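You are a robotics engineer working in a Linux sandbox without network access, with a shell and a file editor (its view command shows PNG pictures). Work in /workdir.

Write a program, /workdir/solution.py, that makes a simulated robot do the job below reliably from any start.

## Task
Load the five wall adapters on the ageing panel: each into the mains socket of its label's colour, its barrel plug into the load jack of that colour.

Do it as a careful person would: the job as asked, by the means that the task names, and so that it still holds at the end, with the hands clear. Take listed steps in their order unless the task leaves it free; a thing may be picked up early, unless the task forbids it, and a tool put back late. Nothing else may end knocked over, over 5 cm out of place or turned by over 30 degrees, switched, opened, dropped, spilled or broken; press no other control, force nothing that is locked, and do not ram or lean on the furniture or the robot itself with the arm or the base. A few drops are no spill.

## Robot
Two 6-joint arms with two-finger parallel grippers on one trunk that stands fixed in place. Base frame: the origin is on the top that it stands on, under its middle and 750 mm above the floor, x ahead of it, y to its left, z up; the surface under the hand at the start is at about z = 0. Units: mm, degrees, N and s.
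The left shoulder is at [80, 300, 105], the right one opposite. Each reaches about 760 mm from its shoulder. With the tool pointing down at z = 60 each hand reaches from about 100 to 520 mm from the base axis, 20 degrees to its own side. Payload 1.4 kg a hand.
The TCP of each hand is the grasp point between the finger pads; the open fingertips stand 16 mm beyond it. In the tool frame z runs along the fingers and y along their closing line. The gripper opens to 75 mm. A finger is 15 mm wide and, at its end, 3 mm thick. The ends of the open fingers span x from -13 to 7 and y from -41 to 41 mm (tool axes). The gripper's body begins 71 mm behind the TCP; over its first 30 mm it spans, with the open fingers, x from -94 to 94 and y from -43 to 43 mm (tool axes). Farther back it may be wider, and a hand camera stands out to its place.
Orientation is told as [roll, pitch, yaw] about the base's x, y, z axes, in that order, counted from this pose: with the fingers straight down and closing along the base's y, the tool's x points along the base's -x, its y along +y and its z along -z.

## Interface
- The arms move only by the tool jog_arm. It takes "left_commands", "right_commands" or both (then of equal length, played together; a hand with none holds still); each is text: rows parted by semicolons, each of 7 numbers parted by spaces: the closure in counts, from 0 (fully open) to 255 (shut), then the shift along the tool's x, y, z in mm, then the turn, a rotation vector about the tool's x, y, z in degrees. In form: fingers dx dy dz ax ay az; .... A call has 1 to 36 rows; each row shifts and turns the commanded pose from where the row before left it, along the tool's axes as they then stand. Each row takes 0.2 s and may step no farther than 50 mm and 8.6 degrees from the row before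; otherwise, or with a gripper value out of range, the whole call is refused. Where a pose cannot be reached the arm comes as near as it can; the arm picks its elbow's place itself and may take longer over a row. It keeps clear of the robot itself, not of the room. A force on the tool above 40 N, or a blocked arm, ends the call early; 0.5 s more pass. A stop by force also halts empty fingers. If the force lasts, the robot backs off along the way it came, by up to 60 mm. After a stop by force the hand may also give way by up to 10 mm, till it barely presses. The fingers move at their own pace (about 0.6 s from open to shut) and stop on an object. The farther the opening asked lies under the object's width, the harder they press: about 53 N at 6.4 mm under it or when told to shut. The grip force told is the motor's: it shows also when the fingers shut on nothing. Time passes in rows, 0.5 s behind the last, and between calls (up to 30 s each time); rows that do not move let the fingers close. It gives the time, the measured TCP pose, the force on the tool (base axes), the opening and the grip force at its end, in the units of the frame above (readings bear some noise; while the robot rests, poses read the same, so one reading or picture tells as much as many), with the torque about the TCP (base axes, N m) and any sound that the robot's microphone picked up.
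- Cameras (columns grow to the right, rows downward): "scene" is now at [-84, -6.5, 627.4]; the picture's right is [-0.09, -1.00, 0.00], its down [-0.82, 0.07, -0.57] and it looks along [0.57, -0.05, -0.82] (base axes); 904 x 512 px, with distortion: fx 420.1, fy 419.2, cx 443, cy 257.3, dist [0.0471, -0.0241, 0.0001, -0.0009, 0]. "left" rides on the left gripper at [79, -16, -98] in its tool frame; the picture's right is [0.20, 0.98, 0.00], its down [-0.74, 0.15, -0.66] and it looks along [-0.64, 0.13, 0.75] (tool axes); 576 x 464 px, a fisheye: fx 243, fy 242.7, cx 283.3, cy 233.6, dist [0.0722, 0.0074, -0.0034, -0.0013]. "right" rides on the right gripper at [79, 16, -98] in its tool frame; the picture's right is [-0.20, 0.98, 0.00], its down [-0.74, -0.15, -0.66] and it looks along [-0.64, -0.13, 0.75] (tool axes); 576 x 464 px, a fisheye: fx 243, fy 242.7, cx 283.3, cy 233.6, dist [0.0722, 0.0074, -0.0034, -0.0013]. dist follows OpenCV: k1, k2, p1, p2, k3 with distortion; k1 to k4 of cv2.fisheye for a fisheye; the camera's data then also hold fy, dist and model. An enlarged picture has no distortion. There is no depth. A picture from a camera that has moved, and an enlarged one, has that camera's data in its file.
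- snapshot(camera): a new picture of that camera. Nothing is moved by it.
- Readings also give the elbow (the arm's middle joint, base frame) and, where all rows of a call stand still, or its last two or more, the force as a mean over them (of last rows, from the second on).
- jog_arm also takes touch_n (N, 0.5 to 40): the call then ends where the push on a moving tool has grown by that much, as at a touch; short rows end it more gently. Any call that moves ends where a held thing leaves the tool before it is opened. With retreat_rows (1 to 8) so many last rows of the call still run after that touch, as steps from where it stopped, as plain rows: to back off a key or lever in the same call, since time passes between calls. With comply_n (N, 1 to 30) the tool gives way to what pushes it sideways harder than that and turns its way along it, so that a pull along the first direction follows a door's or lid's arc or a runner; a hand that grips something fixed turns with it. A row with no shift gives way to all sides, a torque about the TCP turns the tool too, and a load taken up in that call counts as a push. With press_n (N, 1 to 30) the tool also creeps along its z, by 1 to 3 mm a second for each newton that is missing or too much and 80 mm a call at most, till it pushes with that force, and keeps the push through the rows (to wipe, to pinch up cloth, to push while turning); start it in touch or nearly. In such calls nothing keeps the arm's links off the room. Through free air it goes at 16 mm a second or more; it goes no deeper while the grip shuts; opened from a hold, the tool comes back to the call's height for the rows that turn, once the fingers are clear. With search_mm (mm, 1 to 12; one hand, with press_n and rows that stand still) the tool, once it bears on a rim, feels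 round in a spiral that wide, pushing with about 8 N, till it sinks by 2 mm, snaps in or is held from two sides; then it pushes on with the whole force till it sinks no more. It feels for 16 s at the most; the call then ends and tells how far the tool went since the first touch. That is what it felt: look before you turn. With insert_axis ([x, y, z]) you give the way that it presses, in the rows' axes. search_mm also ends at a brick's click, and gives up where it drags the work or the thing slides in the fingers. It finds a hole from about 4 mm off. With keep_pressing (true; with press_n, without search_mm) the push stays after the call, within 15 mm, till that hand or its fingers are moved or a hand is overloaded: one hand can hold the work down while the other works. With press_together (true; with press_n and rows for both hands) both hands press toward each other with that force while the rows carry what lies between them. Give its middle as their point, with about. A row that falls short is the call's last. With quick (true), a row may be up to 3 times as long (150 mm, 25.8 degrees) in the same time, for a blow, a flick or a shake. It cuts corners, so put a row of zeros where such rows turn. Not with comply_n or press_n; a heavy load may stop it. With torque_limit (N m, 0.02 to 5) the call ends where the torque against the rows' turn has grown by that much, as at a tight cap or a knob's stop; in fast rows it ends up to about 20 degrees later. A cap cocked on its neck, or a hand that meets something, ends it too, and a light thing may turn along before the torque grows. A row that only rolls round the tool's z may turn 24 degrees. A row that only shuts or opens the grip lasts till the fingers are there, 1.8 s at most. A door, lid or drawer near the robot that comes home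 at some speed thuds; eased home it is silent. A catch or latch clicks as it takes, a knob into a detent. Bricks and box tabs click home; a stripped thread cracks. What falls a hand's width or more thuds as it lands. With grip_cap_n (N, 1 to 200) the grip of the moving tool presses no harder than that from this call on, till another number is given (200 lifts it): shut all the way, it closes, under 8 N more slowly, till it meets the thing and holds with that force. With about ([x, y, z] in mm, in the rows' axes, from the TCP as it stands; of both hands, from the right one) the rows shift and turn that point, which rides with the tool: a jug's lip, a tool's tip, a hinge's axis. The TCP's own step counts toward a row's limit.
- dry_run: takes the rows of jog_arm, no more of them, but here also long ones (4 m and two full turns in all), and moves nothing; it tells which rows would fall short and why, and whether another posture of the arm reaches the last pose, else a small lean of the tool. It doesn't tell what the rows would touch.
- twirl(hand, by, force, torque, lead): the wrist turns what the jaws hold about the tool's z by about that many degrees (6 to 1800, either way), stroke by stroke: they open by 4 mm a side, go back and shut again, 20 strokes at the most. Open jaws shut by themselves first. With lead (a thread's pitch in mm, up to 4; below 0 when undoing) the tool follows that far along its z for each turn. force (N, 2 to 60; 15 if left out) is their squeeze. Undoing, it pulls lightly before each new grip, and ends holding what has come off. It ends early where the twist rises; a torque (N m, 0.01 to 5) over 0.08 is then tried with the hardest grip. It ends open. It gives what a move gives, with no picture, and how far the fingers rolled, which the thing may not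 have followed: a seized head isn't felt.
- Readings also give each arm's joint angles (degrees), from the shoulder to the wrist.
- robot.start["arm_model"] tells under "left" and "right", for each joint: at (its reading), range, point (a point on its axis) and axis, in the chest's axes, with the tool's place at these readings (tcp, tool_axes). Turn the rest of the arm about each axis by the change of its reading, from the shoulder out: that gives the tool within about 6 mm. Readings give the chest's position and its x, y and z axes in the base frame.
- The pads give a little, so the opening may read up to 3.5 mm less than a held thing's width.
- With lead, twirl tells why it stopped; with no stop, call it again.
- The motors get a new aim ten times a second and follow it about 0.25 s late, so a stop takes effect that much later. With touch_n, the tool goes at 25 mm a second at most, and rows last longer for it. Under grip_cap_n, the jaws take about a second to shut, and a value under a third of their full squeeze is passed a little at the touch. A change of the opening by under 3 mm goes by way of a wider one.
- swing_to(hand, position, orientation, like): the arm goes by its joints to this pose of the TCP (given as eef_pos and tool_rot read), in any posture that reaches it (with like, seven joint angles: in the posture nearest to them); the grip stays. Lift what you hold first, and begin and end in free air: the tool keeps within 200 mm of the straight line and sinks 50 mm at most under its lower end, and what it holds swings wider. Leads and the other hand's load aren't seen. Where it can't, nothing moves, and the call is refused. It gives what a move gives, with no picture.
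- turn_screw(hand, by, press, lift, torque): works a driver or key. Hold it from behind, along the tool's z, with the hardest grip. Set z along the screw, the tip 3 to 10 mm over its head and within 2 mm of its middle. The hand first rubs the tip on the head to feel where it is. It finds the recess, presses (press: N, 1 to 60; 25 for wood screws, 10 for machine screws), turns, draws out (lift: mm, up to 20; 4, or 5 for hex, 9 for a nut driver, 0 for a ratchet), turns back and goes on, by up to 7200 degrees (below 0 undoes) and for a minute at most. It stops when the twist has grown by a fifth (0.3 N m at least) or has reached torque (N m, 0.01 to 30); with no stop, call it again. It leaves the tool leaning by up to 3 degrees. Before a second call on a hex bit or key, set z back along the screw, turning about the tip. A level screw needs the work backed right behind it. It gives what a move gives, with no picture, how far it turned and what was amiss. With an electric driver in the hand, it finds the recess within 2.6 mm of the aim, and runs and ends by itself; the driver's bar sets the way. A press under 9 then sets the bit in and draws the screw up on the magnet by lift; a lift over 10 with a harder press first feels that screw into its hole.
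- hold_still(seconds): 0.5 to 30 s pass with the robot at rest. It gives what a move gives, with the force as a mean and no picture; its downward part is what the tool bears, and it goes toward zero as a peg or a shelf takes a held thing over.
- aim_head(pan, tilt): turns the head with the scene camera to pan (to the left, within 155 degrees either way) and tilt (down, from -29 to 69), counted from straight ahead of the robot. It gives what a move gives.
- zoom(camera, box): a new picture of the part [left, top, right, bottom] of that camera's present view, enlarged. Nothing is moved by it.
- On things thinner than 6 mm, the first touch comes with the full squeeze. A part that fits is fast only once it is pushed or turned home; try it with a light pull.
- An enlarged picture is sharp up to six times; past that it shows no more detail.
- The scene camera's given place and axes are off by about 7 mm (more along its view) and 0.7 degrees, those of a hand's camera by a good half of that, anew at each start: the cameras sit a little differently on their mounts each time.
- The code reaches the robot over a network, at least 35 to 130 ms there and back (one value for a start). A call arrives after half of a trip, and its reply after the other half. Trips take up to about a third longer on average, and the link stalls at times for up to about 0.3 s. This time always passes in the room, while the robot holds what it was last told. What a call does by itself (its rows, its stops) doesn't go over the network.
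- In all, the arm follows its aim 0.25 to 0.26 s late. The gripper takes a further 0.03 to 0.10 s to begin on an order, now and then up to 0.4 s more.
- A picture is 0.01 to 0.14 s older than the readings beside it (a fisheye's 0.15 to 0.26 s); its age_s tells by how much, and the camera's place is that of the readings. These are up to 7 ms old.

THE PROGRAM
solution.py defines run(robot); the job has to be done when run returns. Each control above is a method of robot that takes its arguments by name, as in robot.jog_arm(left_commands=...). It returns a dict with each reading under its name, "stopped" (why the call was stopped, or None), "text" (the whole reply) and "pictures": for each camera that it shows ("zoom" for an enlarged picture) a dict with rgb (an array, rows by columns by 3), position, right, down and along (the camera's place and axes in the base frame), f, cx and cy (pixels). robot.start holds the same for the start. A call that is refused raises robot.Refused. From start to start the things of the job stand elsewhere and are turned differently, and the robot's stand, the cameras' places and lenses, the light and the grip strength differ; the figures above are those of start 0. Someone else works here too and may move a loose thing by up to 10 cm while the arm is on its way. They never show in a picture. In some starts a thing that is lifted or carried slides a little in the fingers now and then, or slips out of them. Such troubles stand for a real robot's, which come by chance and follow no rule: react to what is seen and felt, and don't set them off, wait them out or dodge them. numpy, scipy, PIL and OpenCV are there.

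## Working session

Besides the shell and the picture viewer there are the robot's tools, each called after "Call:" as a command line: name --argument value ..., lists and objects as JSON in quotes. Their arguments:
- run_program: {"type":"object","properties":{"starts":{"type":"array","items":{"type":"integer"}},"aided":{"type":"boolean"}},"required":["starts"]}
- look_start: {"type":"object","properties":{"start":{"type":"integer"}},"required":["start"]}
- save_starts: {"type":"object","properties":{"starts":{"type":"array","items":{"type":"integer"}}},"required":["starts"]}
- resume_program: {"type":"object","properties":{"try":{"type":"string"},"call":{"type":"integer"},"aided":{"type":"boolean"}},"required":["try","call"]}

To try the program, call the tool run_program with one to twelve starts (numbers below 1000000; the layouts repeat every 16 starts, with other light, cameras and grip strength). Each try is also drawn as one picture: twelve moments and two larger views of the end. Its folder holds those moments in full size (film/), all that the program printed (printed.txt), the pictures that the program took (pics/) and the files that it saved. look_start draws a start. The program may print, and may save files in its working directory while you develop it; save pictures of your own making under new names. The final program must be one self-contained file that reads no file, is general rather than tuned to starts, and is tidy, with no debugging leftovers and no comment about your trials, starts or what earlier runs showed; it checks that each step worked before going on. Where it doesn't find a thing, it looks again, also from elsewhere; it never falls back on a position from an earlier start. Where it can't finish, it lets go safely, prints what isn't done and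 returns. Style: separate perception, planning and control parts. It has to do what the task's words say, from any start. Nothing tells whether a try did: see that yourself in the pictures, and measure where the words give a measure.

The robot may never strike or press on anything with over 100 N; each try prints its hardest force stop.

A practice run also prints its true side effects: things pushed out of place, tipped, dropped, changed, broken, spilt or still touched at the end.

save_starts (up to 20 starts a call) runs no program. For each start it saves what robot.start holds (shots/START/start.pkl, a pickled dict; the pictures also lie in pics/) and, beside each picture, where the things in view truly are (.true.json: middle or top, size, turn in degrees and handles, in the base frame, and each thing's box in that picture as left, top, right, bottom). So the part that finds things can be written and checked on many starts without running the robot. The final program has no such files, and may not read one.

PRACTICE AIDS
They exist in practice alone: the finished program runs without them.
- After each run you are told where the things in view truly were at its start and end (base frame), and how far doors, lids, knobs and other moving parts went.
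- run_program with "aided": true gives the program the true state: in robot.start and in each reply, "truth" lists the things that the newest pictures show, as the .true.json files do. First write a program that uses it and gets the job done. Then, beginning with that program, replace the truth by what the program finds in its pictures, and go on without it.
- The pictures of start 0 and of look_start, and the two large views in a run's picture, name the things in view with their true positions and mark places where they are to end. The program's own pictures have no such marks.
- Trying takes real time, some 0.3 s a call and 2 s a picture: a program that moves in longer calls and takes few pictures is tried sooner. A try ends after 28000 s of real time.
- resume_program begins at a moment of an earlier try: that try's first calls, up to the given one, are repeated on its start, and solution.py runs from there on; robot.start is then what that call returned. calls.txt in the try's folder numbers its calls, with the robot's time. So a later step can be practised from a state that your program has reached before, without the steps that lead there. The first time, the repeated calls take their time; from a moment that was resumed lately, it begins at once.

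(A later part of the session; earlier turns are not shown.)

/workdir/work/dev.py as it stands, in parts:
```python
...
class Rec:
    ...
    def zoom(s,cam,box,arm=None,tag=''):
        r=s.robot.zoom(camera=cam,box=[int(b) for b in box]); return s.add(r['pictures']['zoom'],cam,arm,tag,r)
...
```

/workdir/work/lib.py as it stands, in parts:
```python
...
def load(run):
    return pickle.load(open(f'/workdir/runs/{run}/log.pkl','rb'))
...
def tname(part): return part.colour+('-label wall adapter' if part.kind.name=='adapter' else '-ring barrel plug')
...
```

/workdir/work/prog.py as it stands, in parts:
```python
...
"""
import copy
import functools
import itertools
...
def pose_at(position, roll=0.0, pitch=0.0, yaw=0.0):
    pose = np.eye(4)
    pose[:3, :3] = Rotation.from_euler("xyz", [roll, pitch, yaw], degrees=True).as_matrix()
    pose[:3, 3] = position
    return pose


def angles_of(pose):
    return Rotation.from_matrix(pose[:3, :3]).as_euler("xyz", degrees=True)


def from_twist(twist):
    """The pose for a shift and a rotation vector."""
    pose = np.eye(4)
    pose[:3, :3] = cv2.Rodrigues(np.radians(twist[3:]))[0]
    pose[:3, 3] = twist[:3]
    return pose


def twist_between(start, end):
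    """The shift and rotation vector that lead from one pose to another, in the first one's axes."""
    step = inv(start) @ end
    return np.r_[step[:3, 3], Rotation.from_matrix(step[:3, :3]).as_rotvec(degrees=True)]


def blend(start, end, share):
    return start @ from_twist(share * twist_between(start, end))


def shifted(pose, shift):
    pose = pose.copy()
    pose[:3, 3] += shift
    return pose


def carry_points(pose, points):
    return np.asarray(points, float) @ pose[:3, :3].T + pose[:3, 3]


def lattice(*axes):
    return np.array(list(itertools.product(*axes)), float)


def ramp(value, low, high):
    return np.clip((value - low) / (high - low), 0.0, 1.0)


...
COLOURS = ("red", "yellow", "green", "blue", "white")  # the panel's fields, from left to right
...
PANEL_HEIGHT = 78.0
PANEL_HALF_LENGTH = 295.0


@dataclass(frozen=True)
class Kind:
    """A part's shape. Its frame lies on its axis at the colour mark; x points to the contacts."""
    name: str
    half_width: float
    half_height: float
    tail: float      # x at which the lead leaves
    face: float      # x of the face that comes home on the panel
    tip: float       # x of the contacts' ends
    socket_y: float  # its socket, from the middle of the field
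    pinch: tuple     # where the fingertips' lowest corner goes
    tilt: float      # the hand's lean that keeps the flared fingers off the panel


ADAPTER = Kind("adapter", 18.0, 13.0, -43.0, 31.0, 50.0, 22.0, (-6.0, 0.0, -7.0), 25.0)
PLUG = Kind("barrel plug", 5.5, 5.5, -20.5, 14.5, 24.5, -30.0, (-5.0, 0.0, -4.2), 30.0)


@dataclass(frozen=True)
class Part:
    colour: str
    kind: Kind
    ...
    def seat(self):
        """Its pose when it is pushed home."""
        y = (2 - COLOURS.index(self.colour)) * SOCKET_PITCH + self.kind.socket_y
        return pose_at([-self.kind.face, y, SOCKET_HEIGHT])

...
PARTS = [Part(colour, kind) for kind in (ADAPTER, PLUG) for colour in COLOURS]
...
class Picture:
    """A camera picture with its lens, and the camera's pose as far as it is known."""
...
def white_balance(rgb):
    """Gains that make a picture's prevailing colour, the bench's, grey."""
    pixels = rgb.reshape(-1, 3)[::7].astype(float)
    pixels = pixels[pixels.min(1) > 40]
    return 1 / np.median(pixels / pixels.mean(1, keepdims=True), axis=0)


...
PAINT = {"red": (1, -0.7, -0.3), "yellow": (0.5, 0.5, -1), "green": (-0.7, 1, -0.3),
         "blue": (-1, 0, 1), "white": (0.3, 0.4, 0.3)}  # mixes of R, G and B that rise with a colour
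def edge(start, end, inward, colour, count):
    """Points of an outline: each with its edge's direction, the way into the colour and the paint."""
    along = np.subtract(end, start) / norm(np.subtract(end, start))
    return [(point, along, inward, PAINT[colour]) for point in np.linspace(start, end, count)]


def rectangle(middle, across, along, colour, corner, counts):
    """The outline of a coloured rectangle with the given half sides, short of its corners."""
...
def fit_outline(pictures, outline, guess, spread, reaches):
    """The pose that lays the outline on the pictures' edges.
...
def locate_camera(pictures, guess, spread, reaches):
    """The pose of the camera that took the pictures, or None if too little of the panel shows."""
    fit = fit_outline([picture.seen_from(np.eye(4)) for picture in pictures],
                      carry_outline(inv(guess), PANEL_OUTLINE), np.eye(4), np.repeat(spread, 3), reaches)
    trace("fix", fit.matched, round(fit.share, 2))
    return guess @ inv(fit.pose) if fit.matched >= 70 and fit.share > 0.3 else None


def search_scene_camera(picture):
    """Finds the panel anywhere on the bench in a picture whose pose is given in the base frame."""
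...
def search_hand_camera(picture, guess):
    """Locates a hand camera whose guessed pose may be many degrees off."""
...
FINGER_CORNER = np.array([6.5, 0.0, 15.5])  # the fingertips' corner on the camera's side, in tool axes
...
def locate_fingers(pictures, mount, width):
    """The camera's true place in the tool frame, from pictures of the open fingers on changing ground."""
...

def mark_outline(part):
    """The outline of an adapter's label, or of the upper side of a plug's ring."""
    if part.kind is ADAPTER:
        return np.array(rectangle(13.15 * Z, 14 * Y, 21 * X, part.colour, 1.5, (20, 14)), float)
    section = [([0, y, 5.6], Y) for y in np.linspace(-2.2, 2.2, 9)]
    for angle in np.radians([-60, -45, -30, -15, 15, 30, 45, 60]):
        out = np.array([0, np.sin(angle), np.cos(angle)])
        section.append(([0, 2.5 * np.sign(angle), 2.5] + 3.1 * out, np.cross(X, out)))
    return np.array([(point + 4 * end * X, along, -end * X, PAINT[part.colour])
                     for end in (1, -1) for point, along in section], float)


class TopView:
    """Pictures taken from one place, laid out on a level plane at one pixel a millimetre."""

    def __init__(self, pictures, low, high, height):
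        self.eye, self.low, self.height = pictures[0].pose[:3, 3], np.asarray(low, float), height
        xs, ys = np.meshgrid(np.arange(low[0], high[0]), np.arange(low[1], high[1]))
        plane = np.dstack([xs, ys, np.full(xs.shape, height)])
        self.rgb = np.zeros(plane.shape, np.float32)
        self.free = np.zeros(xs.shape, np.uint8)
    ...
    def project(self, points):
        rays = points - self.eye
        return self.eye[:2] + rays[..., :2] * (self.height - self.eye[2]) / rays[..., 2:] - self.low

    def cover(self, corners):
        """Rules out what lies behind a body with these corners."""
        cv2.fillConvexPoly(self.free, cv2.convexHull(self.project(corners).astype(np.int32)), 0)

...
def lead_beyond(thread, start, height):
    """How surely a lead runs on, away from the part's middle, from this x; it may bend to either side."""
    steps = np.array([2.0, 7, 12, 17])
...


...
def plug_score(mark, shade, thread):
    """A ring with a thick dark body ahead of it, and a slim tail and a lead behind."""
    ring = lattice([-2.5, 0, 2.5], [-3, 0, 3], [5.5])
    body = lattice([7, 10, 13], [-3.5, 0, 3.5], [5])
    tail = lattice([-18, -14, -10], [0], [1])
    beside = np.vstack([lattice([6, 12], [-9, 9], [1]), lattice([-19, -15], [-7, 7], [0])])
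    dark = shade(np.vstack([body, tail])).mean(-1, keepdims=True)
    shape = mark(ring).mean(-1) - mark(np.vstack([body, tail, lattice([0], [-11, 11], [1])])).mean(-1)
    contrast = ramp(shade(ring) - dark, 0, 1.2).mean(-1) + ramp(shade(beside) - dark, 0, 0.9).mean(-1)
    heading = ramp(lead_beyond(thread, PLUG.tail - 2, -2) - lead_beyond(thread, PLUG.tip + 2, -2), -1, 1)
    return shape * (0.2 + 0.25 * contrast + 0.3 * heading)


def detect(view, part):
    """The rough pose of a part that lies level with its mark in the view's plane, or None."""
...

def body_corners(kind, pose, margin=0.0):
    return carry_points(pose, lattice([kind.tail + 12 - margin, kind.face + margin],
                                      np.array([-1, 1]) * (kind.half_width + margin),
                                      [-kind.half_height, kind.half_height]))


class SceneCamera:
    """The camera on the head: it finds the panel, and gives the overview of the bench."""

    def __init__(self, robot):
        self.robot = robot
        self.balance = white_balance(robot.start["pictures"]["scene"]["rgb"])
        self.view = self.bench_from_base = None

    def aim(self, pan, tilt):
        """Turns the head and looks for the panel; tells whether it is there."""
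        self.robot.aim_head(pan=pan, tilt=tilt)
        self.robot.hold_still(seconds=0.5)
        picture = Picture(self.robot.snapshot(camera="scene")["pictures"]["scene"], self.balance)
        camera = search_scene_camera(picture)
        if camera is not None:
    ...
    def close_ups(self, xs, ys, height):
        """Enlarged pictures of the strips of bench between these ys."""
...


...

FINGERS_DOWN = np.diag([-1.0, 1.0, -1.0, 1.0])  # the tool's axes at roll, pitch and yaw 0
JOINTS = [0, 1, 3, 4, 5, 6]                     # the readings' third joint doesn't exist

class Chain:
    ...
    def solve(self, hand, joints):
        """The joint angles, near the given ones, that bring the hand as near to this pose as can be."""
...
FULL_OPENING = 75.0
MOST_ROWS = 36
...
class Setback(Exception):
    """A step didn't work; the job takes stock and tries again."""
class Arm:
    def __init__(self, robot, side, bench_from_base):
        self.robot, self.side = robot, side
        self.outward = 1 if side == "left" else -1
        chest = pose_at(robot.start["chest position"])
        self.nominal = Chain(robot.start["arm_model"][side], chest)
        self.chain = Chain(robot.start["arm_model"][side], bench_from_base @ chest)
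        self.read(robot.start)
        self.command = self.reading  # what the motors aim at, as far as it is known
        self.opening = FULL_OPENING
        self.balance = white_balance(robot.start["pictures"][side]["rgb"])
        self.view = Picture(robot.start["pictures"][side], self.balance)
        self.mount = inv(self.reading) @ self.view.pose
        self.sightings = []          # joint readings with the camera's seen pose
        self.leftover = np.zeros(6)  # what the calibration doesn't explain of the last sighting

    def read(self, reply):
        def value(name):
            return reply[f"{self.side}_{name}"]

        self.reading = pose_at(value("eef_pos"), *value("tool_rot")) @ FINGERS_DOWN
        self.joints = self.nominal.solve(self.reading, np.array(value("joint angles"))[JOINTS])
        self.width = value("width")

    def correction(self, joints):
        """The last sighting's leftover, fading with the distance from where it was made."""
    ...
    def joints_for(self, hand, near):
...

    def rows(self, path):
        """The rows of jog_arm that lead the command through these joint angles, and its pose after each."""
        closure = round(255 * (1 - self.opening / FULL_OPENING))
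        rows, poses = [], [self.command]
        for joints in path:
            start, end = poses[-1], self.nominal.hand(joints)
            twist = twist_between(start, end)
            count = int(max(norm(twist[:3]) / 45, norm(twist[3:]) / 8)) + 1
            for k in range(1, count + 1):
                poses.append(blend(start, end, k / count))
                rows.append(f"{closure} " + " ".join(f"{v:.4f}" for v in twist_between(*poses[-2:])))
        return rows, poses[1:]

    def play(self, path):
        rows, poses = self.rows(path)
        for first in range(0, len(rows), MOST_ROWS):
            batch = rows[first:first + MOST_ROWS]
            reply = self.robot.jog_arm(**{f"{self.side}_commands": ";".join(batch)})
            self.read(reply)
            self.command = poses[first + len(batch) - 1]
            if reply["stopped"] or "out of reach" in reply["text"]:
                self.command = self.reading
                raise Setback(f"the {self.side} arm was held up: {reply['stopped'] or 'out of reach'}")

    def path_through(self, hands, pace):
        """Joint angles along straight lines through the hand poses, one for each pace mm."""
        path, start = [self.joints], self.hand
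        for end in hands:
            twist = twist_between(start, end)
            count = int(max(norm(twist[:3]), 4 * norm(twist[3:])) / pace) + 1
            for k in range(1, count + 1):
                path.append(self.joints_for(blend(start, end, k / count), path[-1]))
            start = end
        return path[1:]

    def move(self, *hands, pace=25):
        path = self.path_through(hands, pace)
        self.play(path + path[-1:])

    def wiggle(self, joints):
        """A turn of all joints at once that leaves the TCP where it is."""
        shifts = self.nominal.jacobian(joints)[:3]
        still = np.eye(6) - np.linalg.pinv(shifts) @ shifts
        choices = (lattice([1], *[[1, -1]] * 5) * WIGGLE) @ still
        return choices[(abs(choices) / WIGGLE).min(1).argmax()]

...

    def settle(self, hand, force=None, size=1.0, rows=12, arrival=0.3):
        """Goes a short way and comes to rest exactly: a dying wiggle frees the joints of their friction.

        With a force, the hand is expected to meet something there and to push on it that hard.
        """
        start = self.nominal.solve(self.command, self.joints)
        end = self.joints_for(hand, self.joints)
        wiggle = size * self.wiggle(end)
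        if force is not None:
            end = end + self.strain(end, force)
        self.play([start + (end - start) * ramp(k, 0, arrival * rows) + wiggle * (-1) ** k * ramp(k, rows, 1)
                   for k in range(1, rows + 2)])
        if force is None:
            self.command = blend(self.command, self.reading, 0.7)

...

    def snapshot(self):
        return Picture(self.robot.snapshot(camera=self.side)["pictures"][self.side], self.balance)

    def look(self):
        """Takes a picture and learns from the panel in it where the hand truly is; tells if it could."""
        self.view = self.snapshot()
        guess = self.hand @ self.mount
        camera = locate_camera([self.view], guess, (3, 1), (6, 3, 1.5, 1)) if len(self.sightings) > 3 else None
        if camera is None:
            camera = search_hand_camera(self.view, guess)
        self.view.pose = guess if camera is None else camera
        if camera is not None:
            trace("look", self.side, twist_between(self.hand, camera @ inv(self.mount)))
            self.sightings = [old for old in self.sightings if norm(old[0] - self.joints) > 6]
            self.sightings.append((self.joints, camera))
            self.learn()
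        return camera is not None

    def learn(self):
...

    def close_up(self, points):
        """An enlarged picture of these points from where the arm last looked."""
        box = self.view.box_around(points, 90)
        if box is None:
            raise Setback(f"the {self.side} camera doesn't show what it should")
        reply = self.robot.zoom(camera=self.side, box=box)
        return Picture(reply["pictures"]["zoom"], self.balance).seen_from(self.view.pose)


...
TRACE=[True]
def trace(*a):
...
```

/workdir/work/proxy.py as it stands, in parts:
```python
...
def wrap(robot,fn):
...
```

```bash
cd /workdir/work; git init -q . 2>/dev/null; mv src/e_control.py src/f_control.py; rm src/f_skills.py; python3 - <<'E'
def sub(f,a,b):
    s=open(f).read(); assert s.count(a)==1,(f,a,s.count(a)); open(f,'w').write(s.replace(a,b))
def between(f,a,b,new):
    s=open(f).read(); i=s.index(a); j=s.index(b,i) if b else len(s); open(f,'w').write(s[:i]+new+s[j:])
between('src/a_geometry.py','    tail: float','@dataclass(frozen=True)\nclass Part','''    tail: float      # x at which the lead leaves
    rear: float      # x at which the body begins
    face: float      # x of the panel when the part is home
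    tip: float       # x of the panel when the contacts just touch it
    socket_y: float  # its socket, from the middle of the field
    pinch: tuple     # where the fingertips' lowest corner goes
    tilt: float      # the hand's lean that keeps the flared fingers off the panel
    pushes: tuple    # the forces that are tried, one after the other, to snap it home


ADAPTER = Kind("adapter", 18.0, 13.0, -43.0, -31.0, 32.0, 51.0, 22.0, (-6.0, 0.0, -6.0), 25.0, (24, 29, 34))
PLUG = Kind("barrel plug", 5.5, 5.5, -19.0, -7.5, 17.3, 26.8, -30.0, (-4.0, 0.0, -4.2), 30.0, (13, 17, 22))


''')
between('src/c_parts.py','def mark_outline','class TopView','''def ring_section(count):
    """Points round a plug's ring, a square with well rounded corners, and their normals."""
    angles = np.linspace(0, 2 * np.pi, count, endpoint=False)
    rays = np.column_stack([0 * angles, np.sin(angles), np.cos(angles)])
    points = 5.6 * rays / norm(rays, 4, axis=1, keepdims=True)
    return points, points ** 3 / norm(points ** 3, axis=1, keepdims=True)


def mark_outline(part, eye, held):
    """The outline of an adapter's label, or of as much of a plug's ring as shows from the eye."""
    if part.kind is ADAPTER:
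        return np.array(rectangle(13.15 * Z, 14 * Y, 21 * X, part.colour, 1.5, (20, 14)), float)
    toward = eye * (Y + Z) / norm(eye[1:])
    rows = [(point + 4 * end * X, np.cross(X, normal), -end * X, PAINT[part.colour])
            for point, normal in zip(*ring_section(60)) for end in (1, -1)
            if normal @ toward > 0.35 and point[2] > (5.3 if held else -2)]
    if not held:
        points = ring_section(180)[0]
        for out in (np.cross(X, toward), np.cross(toward, X)):
            brow = points[(points @ out).argmax()]
            rows += edge(brow - 3 * X, brow + 3 * X, -out, part.colour, 6)
    return np.array(rows, float)


def fit_part(picture, part, guess, spread, trials=np.zeros((1, 6)), held=False):
    """The best fit of the part's mark, begun from the guess as changed by each of the trial twists."""
    outline = mark_outline(part, (inv(guess) @ picture.pose)[:3, 3], held)
    reaches = (3, 2, 1) if part.kind is ADAPTER else (1.2, 0.8) if held else (2.5, 1.5, 1)
    fits = [fit_outline([picture], outline, guess @ from_twist(trial), spread, reaches) for trial in trials]
    return max(fits, key=lambda fit: fit.share - 0.004 * norm(twist_between(guess, fit.pose)))


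''')
sub('src/c_parts.py',"(self.height - self.eye[2]) / rays[..., 2:] - self.low","(self.height - self.eye[2]) / np.minimum(rays[..., 2:], -5) - self.low")
sub('src/c_parts.py','''    heading = ramp(lead_beyond(thread, PLUG.tail - 2, -2) - lead_beyond(thread, PLUG.tip + 2, -2), -1, 1)
    return shape * (0.2 + 0.25 * contrast + 0.3 * heading)''','''    return shape * (0.4 + 0.3 * contrast) * (0.55 + 0.45 * lead_beyond(thread, -PLUG.tip, -2))''')
sub('src/c_parts.py',"lattice([7, 10, 13], [-3.5, 0, 3.5], [5])","lattice([7, 10.5, 14], [-3.5, 0, 3.5], [5])")
between('src/c_parts.py','def body_corners',None,'''def body_corners(kind, pose, margin=0.0):
    return carry_points(pose, lattice([kind.rear - margin, kind.face + margin],
                                      np.array([-1, 1]) * (kind.half_width + margin),
                                      [-kind.half_height, kind.half_height]))


def detect_parts(pictures, parts, known, low, high):
    """Rough poses of those parts that show between two corners on the bench; known ones are ruled out."""
    found = {}
    for kind in (ADAPTER, PLUG):
        wanted = [part for part in parts if part.kind is kind]
        if wanted:
            view = TopView(pictures, low, high, 2 * kind.half_height)
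            for other, pose in {**known, **found}.items():
                view.cover(body_corners(other.kind, pose))
            found.update({part: pose for part in wanted if (pose := detect(view, part)) is not None})
    return found


''')
open('src/d_scene.py','a').write('')
s=open('src/d_scene.py').read().rstrip()+'''

    def survey(self, parts, known):
        """Rough poses of those of the parts that it sees lying on the bench."""
        pictures = self.close_ups([BENCH_LOW[0] + 30, 10], np.linspace(BENCH_LOW[1], BENCH_HIGH[1], 4), 60)
        trace("@", "survey", self.view.pose, self.balance, known)
        return detect_parts(pictures, parts, known, BENCH_LOW, BENCH_HIGH)


'''
open('src/d_scene.py','w').write(s)
sub('src/a_geometry.py','PANEL_HALF_LENGTH = 295.0\n','PANEL_HALF_LENGTH = 295.0\nBENCH_LOW, BENCH_HIGH = (-340, -480), (20, 480)  # the stretch of bench in front of the panel\n')

f='src/f_control.py'
sub(f,'''        self.command = self.reading  # what the motors aim at, as far as it is known
''','''        self.command = self.reading  # what the motors aim at
        self.adrift = True           # whether that is only roughly known
        self.sag = np.zeros(6)       # how far the joints come to rest from their aim
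''')
between(f,'    def rows(self','    def wiggle(self','''    def rows(self, path):
        """The rows of jog_arm that lead the arm through these joint angles, and the command after each."""
        poses = [self.command]
        for joints in path:
            start, end = poses[-1], self.nominal.hand(joints - self.sag)
            twist = twist_between(start, end)
            count = int(max(norm(twist[:3]) / 45, norm(twist[3:]) / 8)) + 1
            poses += [blend(start, end, k / count) for k in range(1, count + 1)]
        return [self.row(*step) for step in zip(poses, poses[1:])], poses[1:]

    def row(self, start, end):
        closure = round(255 * (1 - self.opening / FULL_OPENING))
        return f"{closure} " + " ".join(f"{v:.4f}" for v in twist_between(start, end))

    def play(self, path):
        rows, poses = self.rows(path)
        for first in range(0, len(rows), MOST_ROWS):
            batch = rows[first:first + MOST_ROWS]
            reply = self.robot.jog_arm(**{f"{self.side}_commands": ";".join(batch)})
            self.read(reply)
            self.command = poses[first + len(batch) - 1]
            if reply["stopped"] or "out of reach" in reply["text"]:
                self.command, self.adrift = self.reading, True
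                raise Setback(f"the {self.side} arm was held up: {reply['stopped'] or 'out of reach'}")

    def anchor(self):
        """Makes the motors' aim known again, by setting it outright; the hand must be in free air."""
        if self.adrift:
            aim = self.nominal.hand(self.joints - self.sag)
            self.read(self.robot.swing_to(hand=self.side, position=aim[:3, 3].tolist(),
                                          orientation=angles_of(aim @ FINGERS_DOWN).tolist(),
                                          like=np.insert(self.joints, 2, 0).tolist()))
            self.command, self.adrift = aim, False
            trace("anchor", twist_between(aim, self.reading))

    def path_through(self, hands, pace):
        """Joint angles along straight lines through the hand poses, one for each pace mm."""
        path, start = [self.joints], self.hand
        for end in hands:
            twist = twist_between(start, end)
            count = int(max(norm(twist[:3]), 4 * norm(twist[3:])) / pace) + 1
            for k in range(1, count + 1):
                path.append(self.joints_for(blend(start, end, k / count), path[-1]))
            start = end
        return path[1:]

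    def can_follow(self, hands):
        """Whether the arm gets through these hand poses without meeting the robot itself."""
        poses = [self.command] + [self.nominal.hand(joints) for joints in self.path_through(hands, 150)]
        rows = [self.row(*step) for step in zip(poses, poses[1:])]
        return "fall short" not in self.robot.dry_run(**{f"{self.side}_commands": ";".join(rows)})["text"]

    def move(self, *hands, pace=25):
        path = self.path_through(hands, pace)
        self.play(path + path[-1:])

''')
between(f,'    def settle(self','    def snapshot(self','''    def aim(self):
        """The joint angles at which the present command would leave a free arm."""
        return self.nominal.solve(self.command, self.joints) + self.sag

    def settle(self, hand, force=None, size=1.0):
        """Goes a short way and comes to rest exactly: a dying wiggle frees the joints of their friction.

        With a force, the hand is expected to meet something there and to push on it that hard.
        """
        start, end = self.aim(), self.joints_for(hand, self.joints)
        wiggle = size * self.wiggle(end)
        if force is not None:
            end = end + self.strain(end, force)
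        self.play([start + (end - start) * ramp(k, 0, 3.6) + wiggle * (-1) ** k * ramp(k, 12, 1)
                   for k in range(1, 14)])
        if force is None:
            self.sag += 0.6 * np.clip(self.joints - end, -1, 1)
            trace("sag", self.sag)

    def thrust(self, hand, force):
        """Pushes toward this pose with a force that swells and fades."""
        start, end = self.aim(), self.joints_for(hand, self.joints)
        strain = self.strain(end, force)
        self.play([start + (end - start) * ramp(k, -1, 2) + share * strain
                   for k, share in enumerate((0.15, 0.35, 0.55, 0.8, 1, 1, 0.5, 0, 0))])

    def set_opening(self, opening):
        self.opening = opening
        self.play([self.aim()] * 3)

''')
between(f,'        camera = locate_camera([self.view]','        self.view.pose = guess if','''        if len(self.sightings) > 3:
            camera = locate_camera([self.view], guess, (3, 1), (6, 3, 1.5, 1))
        else:
            camera = search_hand_camera(self.view, guess)
''')
sub(f,'''        self.width = value("width")
''','''        self.width = value("width")
        self.heard_snap = "snap" in reply["text"]
''')
sub(f,'''        reply = self.robot.zoom(camera=self.side, box=box)
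''','''        reply = self.robot.zoom(camera=self.side, box=box)
        trace("@", "zoom", self.view.pose, self.balance)
''')
E
cat > src/e_plan.py <<'E'
# ==================================================================================================
# Planning: room for the hand
# ==================================================================================================

FINGERS_DOWN = np.diag([-1.0, 1.0, -1.0, 1.0])  # the tool's axes at roll, pitch and yaw 0
LOOKOUT = 75.0                                  # how far above a grip the hand first looks at a part
PANEL_BOXES = [(pose_at([45, 0, PANEL_HEIGHT / 2]), [45, PANEL_HALF_LENGTH, PANEL_HEIGHT / 2]),
               (pose_at([60, 0, PANEL_HEIGHT + 10]), [25, PANEL_HALF_LENGTH, 10])]


class Obstacles:
    """The panel and some parts, as boxes."""

    def __init__(self, poses):
        boxes = list(PANEL_BOXES)
        for part, pose in poses.items():
            kind = part.kind
            for start, end, *halves in ((kind.rear, kind.face, kind.half_width, kind.half_height),
                                        (kind.face, kind.tip, 0.65 * kind.half_width, 3),
                                        (kind.tail - 15, kind.rear, 3.5, 3.5)):
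                boxes.append((pose @ pose_at((start + end) / 2 * X), [(end - start) / 2, *halves]))
        self.to_box = inv(np.array([pose for pose, _ in boxes]))
        self.halves = np.array([halves for _, halves in boxes])

    def clearance(self, points):
        local = points @ self.to_box[:, :3, :3].transpose(0, 2, 1) + self.to_box[:, None, :3, 3]
        return (abs(local) - self.halves[:, None]).max(-1).min()


@functools.cache
def hand_points(opening):
    """Points on the fingers, the gripper's body and the camera, in tool axes."""
    points = [lattice([-45, 0, 45], np.linspace(-45, 45, 5), [-71]),
              lattice([70, 94], np.linspace(-38, 38, 5), [-80, -110])]
    for z in np.arange(15.5, -60, -5):
        front, back, thickness = (np.interp(z, [-60, -22, -12, 15.5], course) for course in
                                  ([-38, -30, -23, -4], [22, 10, 7, 7], [18, 9, 6.5, 2.5]))
        sides = np.outer([1, -1], [opening / 2, opening / 2 + thickness]).ravel()
        points.append(lattice(np.linspace(front, back, 5), sides, [z]))
    return np.vstack(points)


def raised(points, heights):
    return np.vstack([points + height * Z for height in heights])


@dataclass
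class Grip:
    hand: np.ndarray  # the hand's pose in the part's frame
    opening: float    # before the fingers shut and after they let go
    cost: float

    def room(self, pose, obstacles):
        """How near the open hand comes to anything while it descends on a part at this pose."""
        points = carry_points(pose @ self.hand, hand_points(self.opening))
        return obstacles.clearance(raised(points, (0, 8, 18, 30, 45)))


def make_grip(kind, tilt, slide=0, gap=8, turn=0):
    middle = pose_at((kind.pinch[0] + 5 + slide) * X, yaw=turn)
    hand = middle @ pose_at([-5, 0, kind.pinch[2]], pitch=-tilt) @ FINGERS_DOWN @ pose_at(-FINGER_CORNER)
    cost = abs(tilt - kind.tilt) / 10 + abs(slide) / 10 + (8 - gap) / 3 + turn / 90
    return Grip(hand, 2 * (kind.half_width + gap), cost)


def grips_with_room(kind, pose, obstacles):
    """The grips for which a part at this pose leaves room, the best first."""
    slides = (0, -12, 10) if kind is ADAPTER else (0, -3)
    rated = []
    for choice in lattice(kind.tilt + np.array([5, 0, -5, -10, -20, -30, -40]), slides, (8, 4), (0, 180)):
        grip = make_grip(kind, *choice)
        room = grip.room(pose, obstacles)
        if room > 1.5:
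            rated.append((grip.cost + 4 * ramp(room, 8, 0), grip))
    return [grip for _, grip in sorted(rated, key=lambda pair: pair[0])]


def level(pose):
    return pose_at(pose[:3, 3], yaw=angles_of(pose)[2])


def route(kind, start, end, others):
    """The poses through which a part is carried: out from under things, up, across and down."""
    obstacles = Obstacles(others)
    shape = lattice(np.linspace(kind.tail, kind.tip, 14), np.linspace(-1, 1, 7) * kind.half_width, [kind.half_height])
    column = raised(carry_points(start, shape), np.arange(8, 50, 6))
    back = next((b for b in range(0, 100, 10) if obstacles.clearance(column - b * X) > 3), 0)
    low, high = sorted((start[1, 3], end[1, 3]))
    tops = [pose[2, 3] + part.kind.half_height for part, pose in others.items() if low - 30 < pose[1, 3] < high + 30]
    height = max(max(tops, default=0) + kind.half_height + 12, end[2, 3] + 5, 35)
    above_start, above_end = (shifted(level(pose), [min(0, -kind.tip - 12 - pose[0, 3]), 0, height - pose[2, 3]])
                              for pose in (shifted(start, -back * X), end))
    return [shifted(start, [-back, 0, 2]), shifted(start, [-back, 0, 20]), above_start, above_end, end]


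# ==================================================================================================
# Planning: what is moved next, where to, and by which arm
# ==================================================================================================

LEAD_SPAN = 190.0  # how far a lead's two ends can be set apart without pulling at each other


@dataclass
class Move:
    part: Part
    arm: "Worker"
    grip: Grip
    goal: np.ndarray
    into_socket: bool


def without(poses, part):
    return {other: pose for other, pose in poses.items() if other != part}


def lane(colour):
    """The y round which a loaded field's lead hangs."""
    return np.mean([Part(colour, kind).seat[1, 3] for kind in (ADAPTER, PLUG)])


def overhang(colour, pose):
    """How far a part at this pose lies under what hangs from that field, from 0 to 1."""
    return ramp(abs(pose[1, 3] - lane(colour)), 85, 35) * ramp(pose[0, 3], -240, -60)


def loading_order(loose):
    """The loose parts in the order in which loaded fields are least in the way of the parts to come."""
    def hindrance(first, later):
        return sum(overhang(first, pose) + 0.3 * ((pose[1, 3] > lane(first)) != (lane(later) > lane(first)))
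                   for part, pose in loose.items() if part.colour == later)

    waiting = [colour for colour in COLOURS if Part(colour, ADAPTER) in loose]
    order = min(itertools.permutations(waiting),
                key=lambda colours: sum(itertools.starmap(hindrance, itertools.combinations(colours, 2))))
    begun = [colour for colour in COLOURS if colour not in waiting]
    parts = [Part(colour, kind) for colour in (*begun, *order) for kind in (ADAPTER, PLUG)]
    return [part for part in parts if part in loose]


def first_workable(part, poses, goals, arms, into_socket):
    """The move to the first of these goals for which there is a grip and an arm, or None."""
    start, others = level(poses[part]), without(poses, part)
    obstacles = Obstacles(others)

    def leeway(arm, hand):
        return min(arm.chain.leeway(hand), arm.chain.leeway(shifted(hand, 50 * Z)))

    holds = [(grip, arm, spare) for grip in grips_with_room(part.kind, start, obstacles) for arm in arms
             if (spare := leeway(arm, start @ grip.hand)) > 5]
    asked = {}
    for goal in goals:
        rated = [(rank / 8 + 3 * ramp(min(spare, at_goal), 40, 0), rank, grip, arm)
                 for rank, (grip, arm, spare) in enumerate(holds)
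                 if asked.get(rank, True) and grip.room(goal, obstacles) > 2 and (at_goal := leeway(arm, goal @ grip.hand)) > 5]
        for _, rank, grip, arm in sorted(rated):
            hand = start @ grip.hand
            descent = [shifted(hand, LOOKOUT * Z), hand, shifted(hand, -8 * X)]
            if rank not in asked:
                asked[rank] = arm.can_follow(descent)
            if asked[rank] and arm.can_follow([pose @ grip.hand for pose in route(part.kind, start, goal, others)]):
                return Move(part, arm, grip, goal, into_socket)
    return None


def resting_places(part, poses, loaded):
    """Free places on the bench from which the part can well be loaded, the best first."""
    start, others = poses[part], without({**poses, **{other: other.seat for other in loaded}}, part)
    obstacles = [Obstacles(others), Obstacles(without(poses, part))]
    grip = make_grip(part.kind, part.kind.tilt)
    partner = poses.get(part.partner, start)
    rated = []
    for x, y, yaw in lattice(np.arange(-90, -211, -30), np.arange(-340, 341, 20), (0, 35, -35, 80, -80)):
        place = pose_at([x, y, part.kind.half_height], yaw=yaw)
        change = twist_between(start, place)
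        if norm(place[:2, 3] - partner[:2, 3]) > LEAD_SPAN or norm(change) < 25:
            continue
        outline = carry_points(place, lattice(np.linspace(part.kind.tail - 20, part.kind.tip, 16),
                                              np.linspace(-1, 1, 5) * part.kind.half_width, [-2]))
        room = min(min(grip.room(place, each), each.clearance(outline)) for each in obstacles)
        if room > 5:
            covered = sum(overhang(colour, place) for colour in {other.colour for other in loaded} - {part.colour})
            way = norm(change[:3]) / 200 + abs(y - part.seat[1, 3]) / 300
            rated.append((2 * covered + way + abs(yaw) / 60 + ramp(room, 15, 5), place))
    return [place for _, place in sorted(rated, key=lambda pair: pair[0])]


def plan(poses, seated, arms):
    """The next move, or None if no part can be moved."""
    loose = {part: pose for part, pose in poses.items() if part not in seated}
    for part in loading_order(loose):
        loaded = seated | {part, part.partner}
        afterwards = {**poses, **{other: other.seat for other in loaded}}
        for other in without(loose, part):
            if not grips_with_room(other.kind, loose[other], Obstacles(without(afterwards, other))):
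                if move := first_workable(other, poses, resting_places(other, poses, loaded)[:40], arms, False):
                    return move
        move = (first_workable(part, poses, [part.seat], arms, True)
                or first_workable(part, poses, resting_places(part, poses, seated)[:40], arms, False))
        if move:
            return move
    return None


E
cat > src/g_skills.py <<'E'
# ==================================================================================================
# Control: picking up, plugging in and putting down
# ==================================================================================================

STANDOFF = 4.0  # from the contacts to the panel while they are lined up
AIMS = [(0, 0), (0, 0), (0, 3), (0, -3), (2.5, 0), (-2.5, 0)]  # tried in turn, as y and z from the socket
SLIDES = lattice((0, -6, 6), [0], (0, -2.5, 2.5, -5), [0], (0, -12, 12), [0])


class Worker(Arm):
    """An arm with the skills of the job."""

    held = None  # the pose of the part that it holds, in tool axes

    def pose_for(self, x, y, z, tilt, yaw=0):
        """A hand pose, with y and yaw counted toward this arm's own side."""
        return pose_at([x, self.outward * y, z], 0, -tilt, self.outward * yaw) @ FINGERS_DOWN

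    def park(self):
        """Rises, and goes to where it is clear of the work and out of the scene camera's way."""
        rest = self.chain.chest @ self.pose_for(320, 320, 80, 15)
        if norm(twist_between(self.hand, rest)) > 25:
            self.move(shifted(self.hand, max(0, 105 - self.hand[2, 3]) * Z), rest, pace=35)
        self.anchor()

    def calibrate(self):
        """Looks at the panel from several sides, to learn the arm's flaws and where its fingers are."""
        self.look()
        self.anchor()
        views = [self.view]
        for vantage in ((-70, 200, 125, 35, 0), (-130, 200, 140, 15, -25), (-130, 60, 130, 35, 15),
                        (-70, 0, 125, 30, -10), (-80, 120, 115, 25, -35), (-110, 140, 150, 20, 10),
                        (-60, 260, 120, 25, -15), (-150, 20, 110, 25, -20)):
            with contextlib.suppress(Setback):
                self.move(self.pose_for(*vantage))
                self.look()
                views.append(self.view)
            if len(self.sightings) >= 6 and (mount := locate_fingers(views, self.mount, self.width)) is not None:
                self.mount = mount
                self.learn()
                return
        raise Setback(f"the {self.side} camera doesn't make out the panel and its own fingers")

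    def measure(self, part, guess, spread, picture=None, **options):
        picture = picture or self.close_up(body_corners(part.kind, guess, 8))
        fit = fit_part(picture, part, guess, spread, **options)
        trace("@", "measure", part.colour, part.kind.name, guess, fit.pose, spread, options)
        trace("measure", round(fit.share, 2), fit.pose[:3, 3], angles_of(fit.pose), twist_between(guess, fit.pose))
        return fit

    def find(self, part, near, others):
        """The exact pose of a part that should lie near this one, seen from above."""
        self.look()
        middle = near[:2, 3]
        picture = self.close_up(lattice(*np.column_stack([middle - 55, middle + 55]), [0, 26]))
        rough = detect_parts([self.view, picture], [part], others, middle - 90, middle + 90).get(part, near)
        fit = self.measure(part, rough, (4, 4, 1, 3, 3, 8), trials=lattice([0], [0], [0], [0], [0], (0, -14, 14)))
        change = twist_between(near, fit.pose)
        if fit.share < 0.5:
            raise Setback(f"the {part} isn't where it was seen")
        return fit.pose

    def pick_up(self, part, pose, grip, others):
        self.opening = grip.opening
        self.move(shifted(level(pose) @ grip.hand, LOOKOUT * Z))
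        pose = self.find(part, pose, others)
        hover = part.kind.half_height - part.kind.pinch[2] + 10
        self.move(shifted(level(pose) @ grip.hand, LOOKOUT * Z), shifted(level(pose) @ grip.hand, (hover + 4) * Z))
        for height, tolerance in ((hover, (4, 2.5, 4)), (0, (2.5, 2.5, 0.25 * part.kind.half_height))):
            for _ in range(4):
                self.settle(shifted(level(pose) @ grip.hand, height * Z))
                self.look()
                fit = self.measure(part, pose, (1, 2, 1, 2, 2, 3))
                if fit.share < 0.4:
                    raise Setback(f"the {part} has moved")
                pose = fit.pose
                miss = twist_between(shifted(level(pose), height * Z), self.hand @ inv(grip.hand))
                trace("miss", miss)
                if np.all(abs(miss[:3]) < tolerance):
                    break
            else:
                raise Setback(f"the fingers don't get round the {part}")
        self.set_opening(0)
        trace("width", self.width)
        if not -3 < self.width - 2 * part.kind.half_width < 1:
            raise Setback(f"the fingers didn't shut cleanly on the {part}")
        offset = twist_between(self.hand @ inv(grip.hand), pose) * [1, 0, 1, 0, 1, 0]  # the pads centre it
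        self.held = inv(grip.hand) @ from_twist(offset)
        self.track(part)

    def track(self, part, may_slide=True):
        """Looks at the held part and gives its pose."""
        if self.width < 2 * part.kind.half_width - 4:
            raise Setback(f"the {part} has slipped out of the fingers")
        self.look()
        guess = self.hand @ self.held
        picture = self.close_up(body_corners(part.kind, guess, 8))
        spread = (1, 1, 1, 1, 2, 1) if part.kind is ADAPTER else (0.3, 0.1, 0.5, 0.1, 0.2, 0.1)
        fit = self.measure(part, guess, spread, picture, held=True)
        if may_slide and fit.share < 0.75:
            slid = self.measure(part, guess, (2, 0.1, 2, 0.1, 6, 0.1), picture, trials=SLIDES, held=True)
            fit = slid if slid.share > fit.share + 0.25 else fit
            if fit.share < 0.3:
                raise Setback(f"the {part} has turned in the fingers")
        self.held = inv(self.hand) @ fit.pose
        return fit.pose

    def carry(self, part, end, others):
        self.move(*[pose @ inv(self.held) for pose in route(part.kind, self.hand @ self.held, end, others)], pace=14)

    def line_up(self, part, goal):
        tip = pose_at(part.kind.tip * X)
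        for _ in range(4):
            self.settle(goal @ inv(self.held))
            miss = twist_between(goal @ tip, self.track(part) @ tip)
            trace("tip", miss)
            if norm(miss[1:3]) < 1.3:
                return

    def press_home(self, part, aim):
        """Feeds the contacts in and pushes till they snap home; tells whether they did."""
        depth = part.kind.tip - part.kind.face
        self.settle(shifted(part.seat, [6 - depth, *aim]) @ inv(self.held), force=3 * X)
        gap = part.seat[0, 3] - self.track(part, may_slide=False)[0, 3]
        trace("GAP", round(gap, 2))
        for force in part.kind.pushes:
            if gap > depth - 1:
                return False
            with contextlib.suppress(Setback):  # an arm that pushes this hard may count as blocked
                self.thrust(shifted(self.hand, gap * X), force * X)
            snapped = self.heard_snap
            gap = part.seat[0, 3] - self.track(part, may_slide=False)[0, 3]
            trace("GAP", round(gap, 2), force, snapped, twist_between(part.seat, self.hand @ self.held))
            if gap < (3 if snapped else 0.7):
                return True
        return False

    def plug_in(self, part, others):
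        start = shifted(part.seat, -(part.kind.tip - part.kind.face + STANDOFF) * X)
        self.carry(part, shifted(start, -8 * X), others)
        self.track(part)
        for aim in AIMS:
            self.line_up(part, shifted(start, [0, *aim]))
            if self.press_home(part, aim):
                return
            self.back_off(part)
        raise Setback(f"the {part} doesn't go into its socket")

    def back_off(self, part):
        """Draws the held part straight back till its contacts are clear of the panel."""
        depth = (self.hand @ self.held)[0, 3] + part.kind.tip
        if depth > 3:
            self.thrust(shifted(self.hand, -depth * X), -part.kind.pushes[0] / 4 * X)
        if depth > -STANDOFF:
            self.move(shifted(self.hand, -2 * STANDOFF * X))

    def put_down(self, part, place, others):
        self.carry(part, shifted(place, 8 * Z), others)
        with contextlib.suppress(Setback):
            self.track(part)
        self.settle(place @ inv(self.held), force=-1.0 * Z)

    def let_go(self, opening):
        self.set_opening(opening)
        self.held = None
        self.move(shifted(self.hand, [-3, 0, 25]), shifted(self.hand, [-10, 0, 50]), pace=12)

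    def gap_of(self, part):
        """How far a part that is in view stands out of its socket, or None if it isn't there."""
        fit = self.measure(part, part.seat, (3, 0.5, 0.2, 3, 0.5, 0.5), trials=np.outer([0, -4, -8], np.eye(6)[0]))
        return part.seat[0, 3] - fit.pose[0, 3] if fit.share > 0.45 else None


E
cat > src/h_job.py <<'E'
# ==================================================================================================
# The job
# ==================================================================================================

MOST_MOVES = 16


class Job:
    def __init__(self, robot):
        self.robot = robot
        self.scene = SceneCamera(robot)
        self.arms = []
        self.seated = set()

    def get_ready(self):
        if not any(self.scene.aim(pan, tilt) for pan, tilt in ((0, 56), (12, 48), (-12, 62))):
            raise Setback("the panel isn't to be seen")
        self.arms = [Worker(self.robot, side, self.scene.bench_from_base) for side in ("left", "right")]
        for arm in self.arms:
            arm.calibrate()
            arm.park()

    def take_stock(self):
        """The poses of all parts that can be found."""
        poses = {part: part.seat for part in self.seated}
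        poses.update(self.scene.survey([part for part in PARTS if part not in poses], poses))
        return poses

    def carry_out(self, move, poses):
        part, arm, others = move.part, move.arm, without(poses, move.part)
        trace("MOVE", str(part), arm.side, move.into_socket, poses[part][:2, 3], angles_of(poses[part])[2].round(), "->", move.goal[:2, 3], angles_of(move.goal)[2].round(), "grip", move.grip.hand[:3, 3], angles_of(move.grip.hand @ FINGERS_DOWN), move.grip.opening)
        try:
            arm.pick_up(part, poses[part], move.grip, others)
            if move.into_socket:
                arm.plug_in(part, others)
                self.seated.add(part)
            else:
                arm.put_down(part, move.goal, others)
        except Setback as setback:
            print(f"Setback: {setback}")
            if arm.held is not None and arm.width > 3:
                with contextlib.suppress(Setback):
                    arm.back_off(part)
                    arm.put_down(part, poses[part], others)
        arm.let_go(move.grip.opening)
        if part in self.seated:
            arm.look()
            trace("SEEN GAP", arm.gap_of(part))
        arm.park()

    def work(self):
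        self.get_ready()
        for _ in range(MOST_MOVES):
            poses = self.take_stock()
            move = plan(poses, self.seated, self.arms)
            if move is None:
                return
            self.carry_out(move, poses)


def run(robot):
    job = Job(robot)
    job.work()
    print("Not done:", [str(part) for part in PARTS if part not in job.seated])
E
python3 - <<'E'
def sub(f,a,b):
    s=open(f).read(); assert s.count(a)==1,(f,a,s.count(a)); open(f,'w').write(s.replace(a,b))
sub('src/a_geometry.py','import copy\n','import contextlib\nimport copy\n')
sub('src/f_control.py','''FINGERS_DOWN = np.diag([-1.0, 1.0, -1.0, 1.0])  # the tool's axes at roll, pitch and yaw 0
JOINTS = [0, 1, 3, 4, 5, 6]                     #''','JOINTS = [0, 1, 3, 4, 5, 6]  #')
E
cat > ed.py <<'E'
import glob
def F(f): return glob.glob(f'/workdir/work/src/{f}*')[0]
def sub(f,a,b):
    f=F(f); s=open(f).read(); assert s.count(a)==1,(f,a,s.count(a)); open(f,'w').write(s.replace(a,b))
def between(f,a,b,new):
    f=F(f); s=open(f).read(); i=s.index(a); j=s.index(b,i) if b else len(s); open(f,'w').write(s[:i]+new+s[j:])
E
python3 build.py
cat > t_plan.py <<'E'
from prog import *; from lib import *; import time,prog
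TRACE[0]=False
for s in range(16):
    st=pickle.load(open(f'../shots/{s}/start.pkl','rb')); d=st['pictures']['scene']
    tr={x['name']:x for x in json.load(open(f'../shots/{s}/pics/000_scene.true.json'))['things']}
    p=Picture(d,white_balance(d['rgb'])); cam=search_scene_camera(p); B=p.pose@inv(cam); B=pose_at([427,B[1,3],0])
    class R:
        start=st
        def dry_run(**k): return {'text':''}
    arms=[Worker(R,side,inv(B)) for side in('left','right')]
    poses={q:inv(B)@pose_at(tr[tname(q)]['centre'],yaw=tr[tname(q)]['yaw']+90)@pose_at(-3.5*X) for q in PARTS}
    seated=set(); out=[]; t=time.time()
    while (m:=plan(poses,seated,arms)) and len(out)<16:
        a=angles_of(m.grip.hand@FINGERS_DOWN)
        out.append(f"{m.part.colour[0].upper() if m.part.kind is ADAPTER else m.part.colour[0]}{m.arm.side[0]}"+('' if m.into_socket else f'>{m.goal[:2,3]}')+(f'({a[1]:.0f},{m.grip.opening:.0f},{m.grip.cost:.1f})' if m.grip.cost else ''))
        poses[m.part]=m.goal
        if m.into_socket: seated.add(m.part)
    print(s,round(B[1,3]),*out,f'{time.time()-t:.0f}s',flush=True)
E
timeout 500 python3 t_plan.py
```

```text
0 -42 Rl rl Yl yl Wr wr Gr(-30,52,0.5) gr Br br 34s
1 -7 Wr(-30,52,0.5) wr Yl yl Rl rl Gl(-30,52,0.5) gr Br br 26s
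2 -3 Rl rl gr>[-90. -60.] Wr wr Yl(-20,52,0.5) yl Gr(-30,52,0.5) gr Br br 38s
3 54 rl>[-180.  200.] Yl yl Rl(-30,44,1.8) rl Wr wr Gl gr(-35,27,0.5) Br br 38s
4 -49 Wr(-30,52,0.5) wr Yl yl Rl rl Gr gr Br(-20,52,0.5) br 35s
5 -43 Rl rl Wr wr Yl yl Gr(-30,52,0.5) gr(-30,19,1.3) Br(-20,52,0.5) br 29s
6 -54 Rl rl Yl yl(-35,19,1.8) Br>[-210. -160.] Wr wr Gr(-30,52,0.5) gr(-25,27,0.5) Br br 32s
7 -56 Yl yl Rl rl Wr wr(-30,19,1.3) Gr(-30,52,0.5) gr Br(-25,44,2.5) br 26s
8 -50 yl>[-150.  160.] Rl rl Wr wr Yl yl Gr(-30,52,0.5) gr Br br 31s
9 -5 Rl rl Wr(-30,52,0.5) wr Yl yl Gr(-30,52,0.5) gr Br(-20,52,0.5) br 25s
10 -52 Yl yl Rl rl Wr wr Gr gr Br(-20,52,0.5) br 27s
11 42 Wr(-30,52,0.5) wr Yl(-20,52,0.5) yl Rl rl Gr(-30,52,0.5) gr(-35,27,0.5) Br(-30,52,1.7) br 25s
12 -39 Yl yl Rl rl Wr wr Gr(-30,52,0.5) gr Br br(-25,27,0.5) 31s
13 42 Rl rl Yl(-20,52,0.5) yl Br>[-210. -180.] Wr(-30,52,0.5) wr Gl(-30,52,0.5) gl Br br 33s
14 28 Wr wr Rl rl Yl yl Gl(-30,52,0.5) gr Br(-30,44,1.8) br 26s
15 -47 Rl rl(-25,27,0.5) Wr(-30,52,0.5) wr Yl yl Gr(-30,52,0.5) gr Br br 25s
```

```bash
cd /workdir/work; cat > dev_solution.py <<'E'
import sys; sys.path.insert(0,'/workdir/work')
import proxy,prog,shutil
def run(robot):
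    shutil.copy('/workdir/work/prog.py','prog_used.py')
    proxy.wrap(robot,prog.run)
E
cp dev_solution.py ../solution.py; git add src *.py >/dev/null; git commit -qm first
```

```text
bash: git: command not found
bash: git: command not found
```

Call:
run_program --starts '[0,1]' --aided true

```text
start 0: the program ran to its end; ended at 466 s after 403 calls; force stops 0; side effects: none; picture: runs/011_start0/film.png
truly, at the start (base frame, mm): red-label adapter lead middle [250.0, 28.0, 4.0]; red-label wall adapter middle [335.0, 80.0, 13.0], turned -78.0 degrees; red-ring barrel plug middle [357.0, 25.0, 6.0], turned -78.0 degrees; yellow-label adapter lead middle [209.0, 183.0, 4.0]; yellow-label wall adapter middle [295.0, 235.0, 13.0], turned -79.0 degrees; yellow-ring barrel plug middle [316.0, 180.0, 6.0], turned -79.0 degrees; green-label adapter lead middle [185.0, -170.0, 4.0]; green-label wall adapter middle [282.0, -148.0, 13.0], turned -97.0 degrees; green-ring barrel plug middle [285.0, -207.0, 6.0], turned -97.0 degrees; blue-label adapter lead middle [228.0, -363.0, 4.0]; blue-label wall adapter middle [303.0, -297.0, 13.0], turned -68.0 degrees; blue-ring barrel plug middle [334.0, -347.0, 6.0], turned -68.0 degrees; white-label adapter lead middle [265.0, -93.0, 3.0]; white-label wall adapter middle [350.0, -51.0, 13.0], turned -75.0 degrees; white-ring barrel plug middle [375.0, -104.0, 6.0], turned -75.0 degrees; green terminal block middle [339.0, 443.0, 19.0], turned 0.0 degrees
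truly, at the end (base frame, mm): red-label adapter lead middle [332.0, 137.0, 23.0]; red-label wall adapter middle [396.0, 199.0, 42.0], turned -88.0 degrees; red-ring barrel plug middle [412.0, 148.0, 42.0], turned -90.0 degrees; yellow-label adapter lead middle [226.0, 153.0, 4.0]; yellow-label wall adapter middle [320.0, 164.0, 25.0], turned -82.0 degrees; yellow-ring barrel plug middle [318.0, 180.0, 6.0], turned -69.0 degrees; green-label adapter lead middle [185.0, -170.0, 4.0]; green-label wall adapter middle [282.0, -148.0, 13.0], turned -97.0 degrees; green-ring barrel plug middle [285.0, -207.0, 6.0], turned -97.0 degrees; blue-label adapter lead middle [228.0, -363.0, 4.0]; blue-label wall adapter middle [303.0, -297.0, 13.0], turned -68.0 degrees; blue-ring barrel plug middle [334.0, -347.0, 6.0], turned -68.0 degrees; white-label adapter lead middle [265.0, -93.0, 3.0]; white-label wall adapter middle [350.0, -51.0, 13.0], turned -75.0 degrees; white-ring barrel plug middle [375.0, -104.0, 6.0], turned -75.0 degrees; green terminal block middle [339.0, 443.0, 19.0], turned 0.0 degrees
Setback: the left arm was held up: stopped in row 13 (left hand): the arm was blocked; the commanded pose is now the measured one
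Setback: the yellow adapter isn't where it was seen
Setback: the yellow adapter isn't where it was seen
Setback: the yellow adapter isn't where it was seen
Setback: the yellow adapter isn't where it was seen
Setback: the yellow adapter isn't where it was seen
Setback: the yellow adapter isn't where it was seen
Setback: the yellow adapter isn't where it was seen
Setback: the fingers don't get round the yellow adapter
Setback: the yellow adapter isn't where it was seen
Setback: the fingers don't get round the yellow adapter
Setback: the fingers don't get round the yellow adapter
Setback: the yellow adapter isn't where it was seen
Setback: the fingers didn't shut cleanly on the yellow adapter
Not done: ['yellow adapter', 'green adapter', 'blue adapter', 'white adapter', 'yellow barrel plug', 'green barrel plug', 'blue barrel plug', 'white barrel plug']
real 599s cpu 77s calls 404

start 1: the program ran to its end; ended at 838 s after 759 calls; force stops 0; side effects: none; picture: runs/011_start1/film.png
truly, at the start (base frame, mm): red-label adapter lead middle [214.0, 111.0, 4.0]; red-label wall adapter middle [300.0, 163.0, 13.0], turned -78.0 degrees; red-ring barrel plug middle [321.0, 108.0, 6.0], turned -78.0 degrees; yellow-label adapter lead middle [211.0, 307.0, 4.0]; yellow-label wall adapter middle [307.0, 275.0, 13.0], turned -128.0 degrees; yellow-ring barrel plug middle [279.0, 223.0, 6.0], turned -128.0 degrees; green-label adapter lead middle [227.0, -128.0, 4.0]; green-label wall adapter middle [324.0, -106.0, 13.0], turned -97.0 degrees; green-ring barrel plug middle [328.0, -164.0, 6.0], turned -97.0 degrees; blue-label adapter lead middle [264.0, -337.0, 4.0]; blue-label wall adapter middle [329.0, -261.0, 13.0], turned -61.0 degrees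; blue-ring barrel plug middle [367.0, -307.0, 6.0], turned -61.0 degrees; white-label adapter lead middle [233.0, -8.0, 4.0]; white-label wall adapter middle [323.0, 35.0, 13.0], turned -84.0 degrees; white-ring barrel plug middle [339.0, -21.0, 6.0], turned -84.0 degrees; green terminal block middle [339.0, 493.0, 19.0], turned 0.0 degrees
truly, at the end (base frame, mm): red-label adapter lead middle [391.0, 178.0, 31.0]; red-label wall adapter middle [397.0, 250.0, 42.0], turned -90.0 degrees; red-ring barrel plug middle [412.0, 198.0, 42.0], turned -89.0 degrees; yellow-label adapter lead middle [325.0, 89.0, 31.0]; yellow-label wall adapter middle [397.0, 136.0, 42.0], turned -90.0 degrees; yellow-ring barrel plug middle [412.0, 84.0, 42.0], turned 17.0 degrees; green-label adapter lead middle [309.0, -9.0, 21.0]; green-label wall adapter middle [397.0, 22.0, 42.0], turned -90.0 degrees; green-ring barrel plug middle [412.0, -30.0, 42.0], turned -90.0 degrees; blue-label adapter lead middle [309.0, -126.0, 21.0]; blue-label wall adapter middle [397.0, -93.0, 42.0], turned -89.0 degrees; blue-ring barrel plug middle [412.0, -144.0, 42.0], turned -90.0 degrees; white-label adapter lead middle [389.0, -174.0, 40.0]; white-label wall adapter middle [397.0, -206.0, 42.0], turned -91.0 degrees; white-ring barrel plug middle [411.0, -257.0, 42.0], turned 87.0 degrees; green terminal block middle [339.0, 493.0, 19.0], turned 0.0 degrees
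Setback: the yellow adapter doesn't go into its socket
Setback: the fingers don't get round the yellow adapter
Setback: the fingers don't get round the yellow barrel plug
Not done: []
real 1119s cpu 79s calls 760
```

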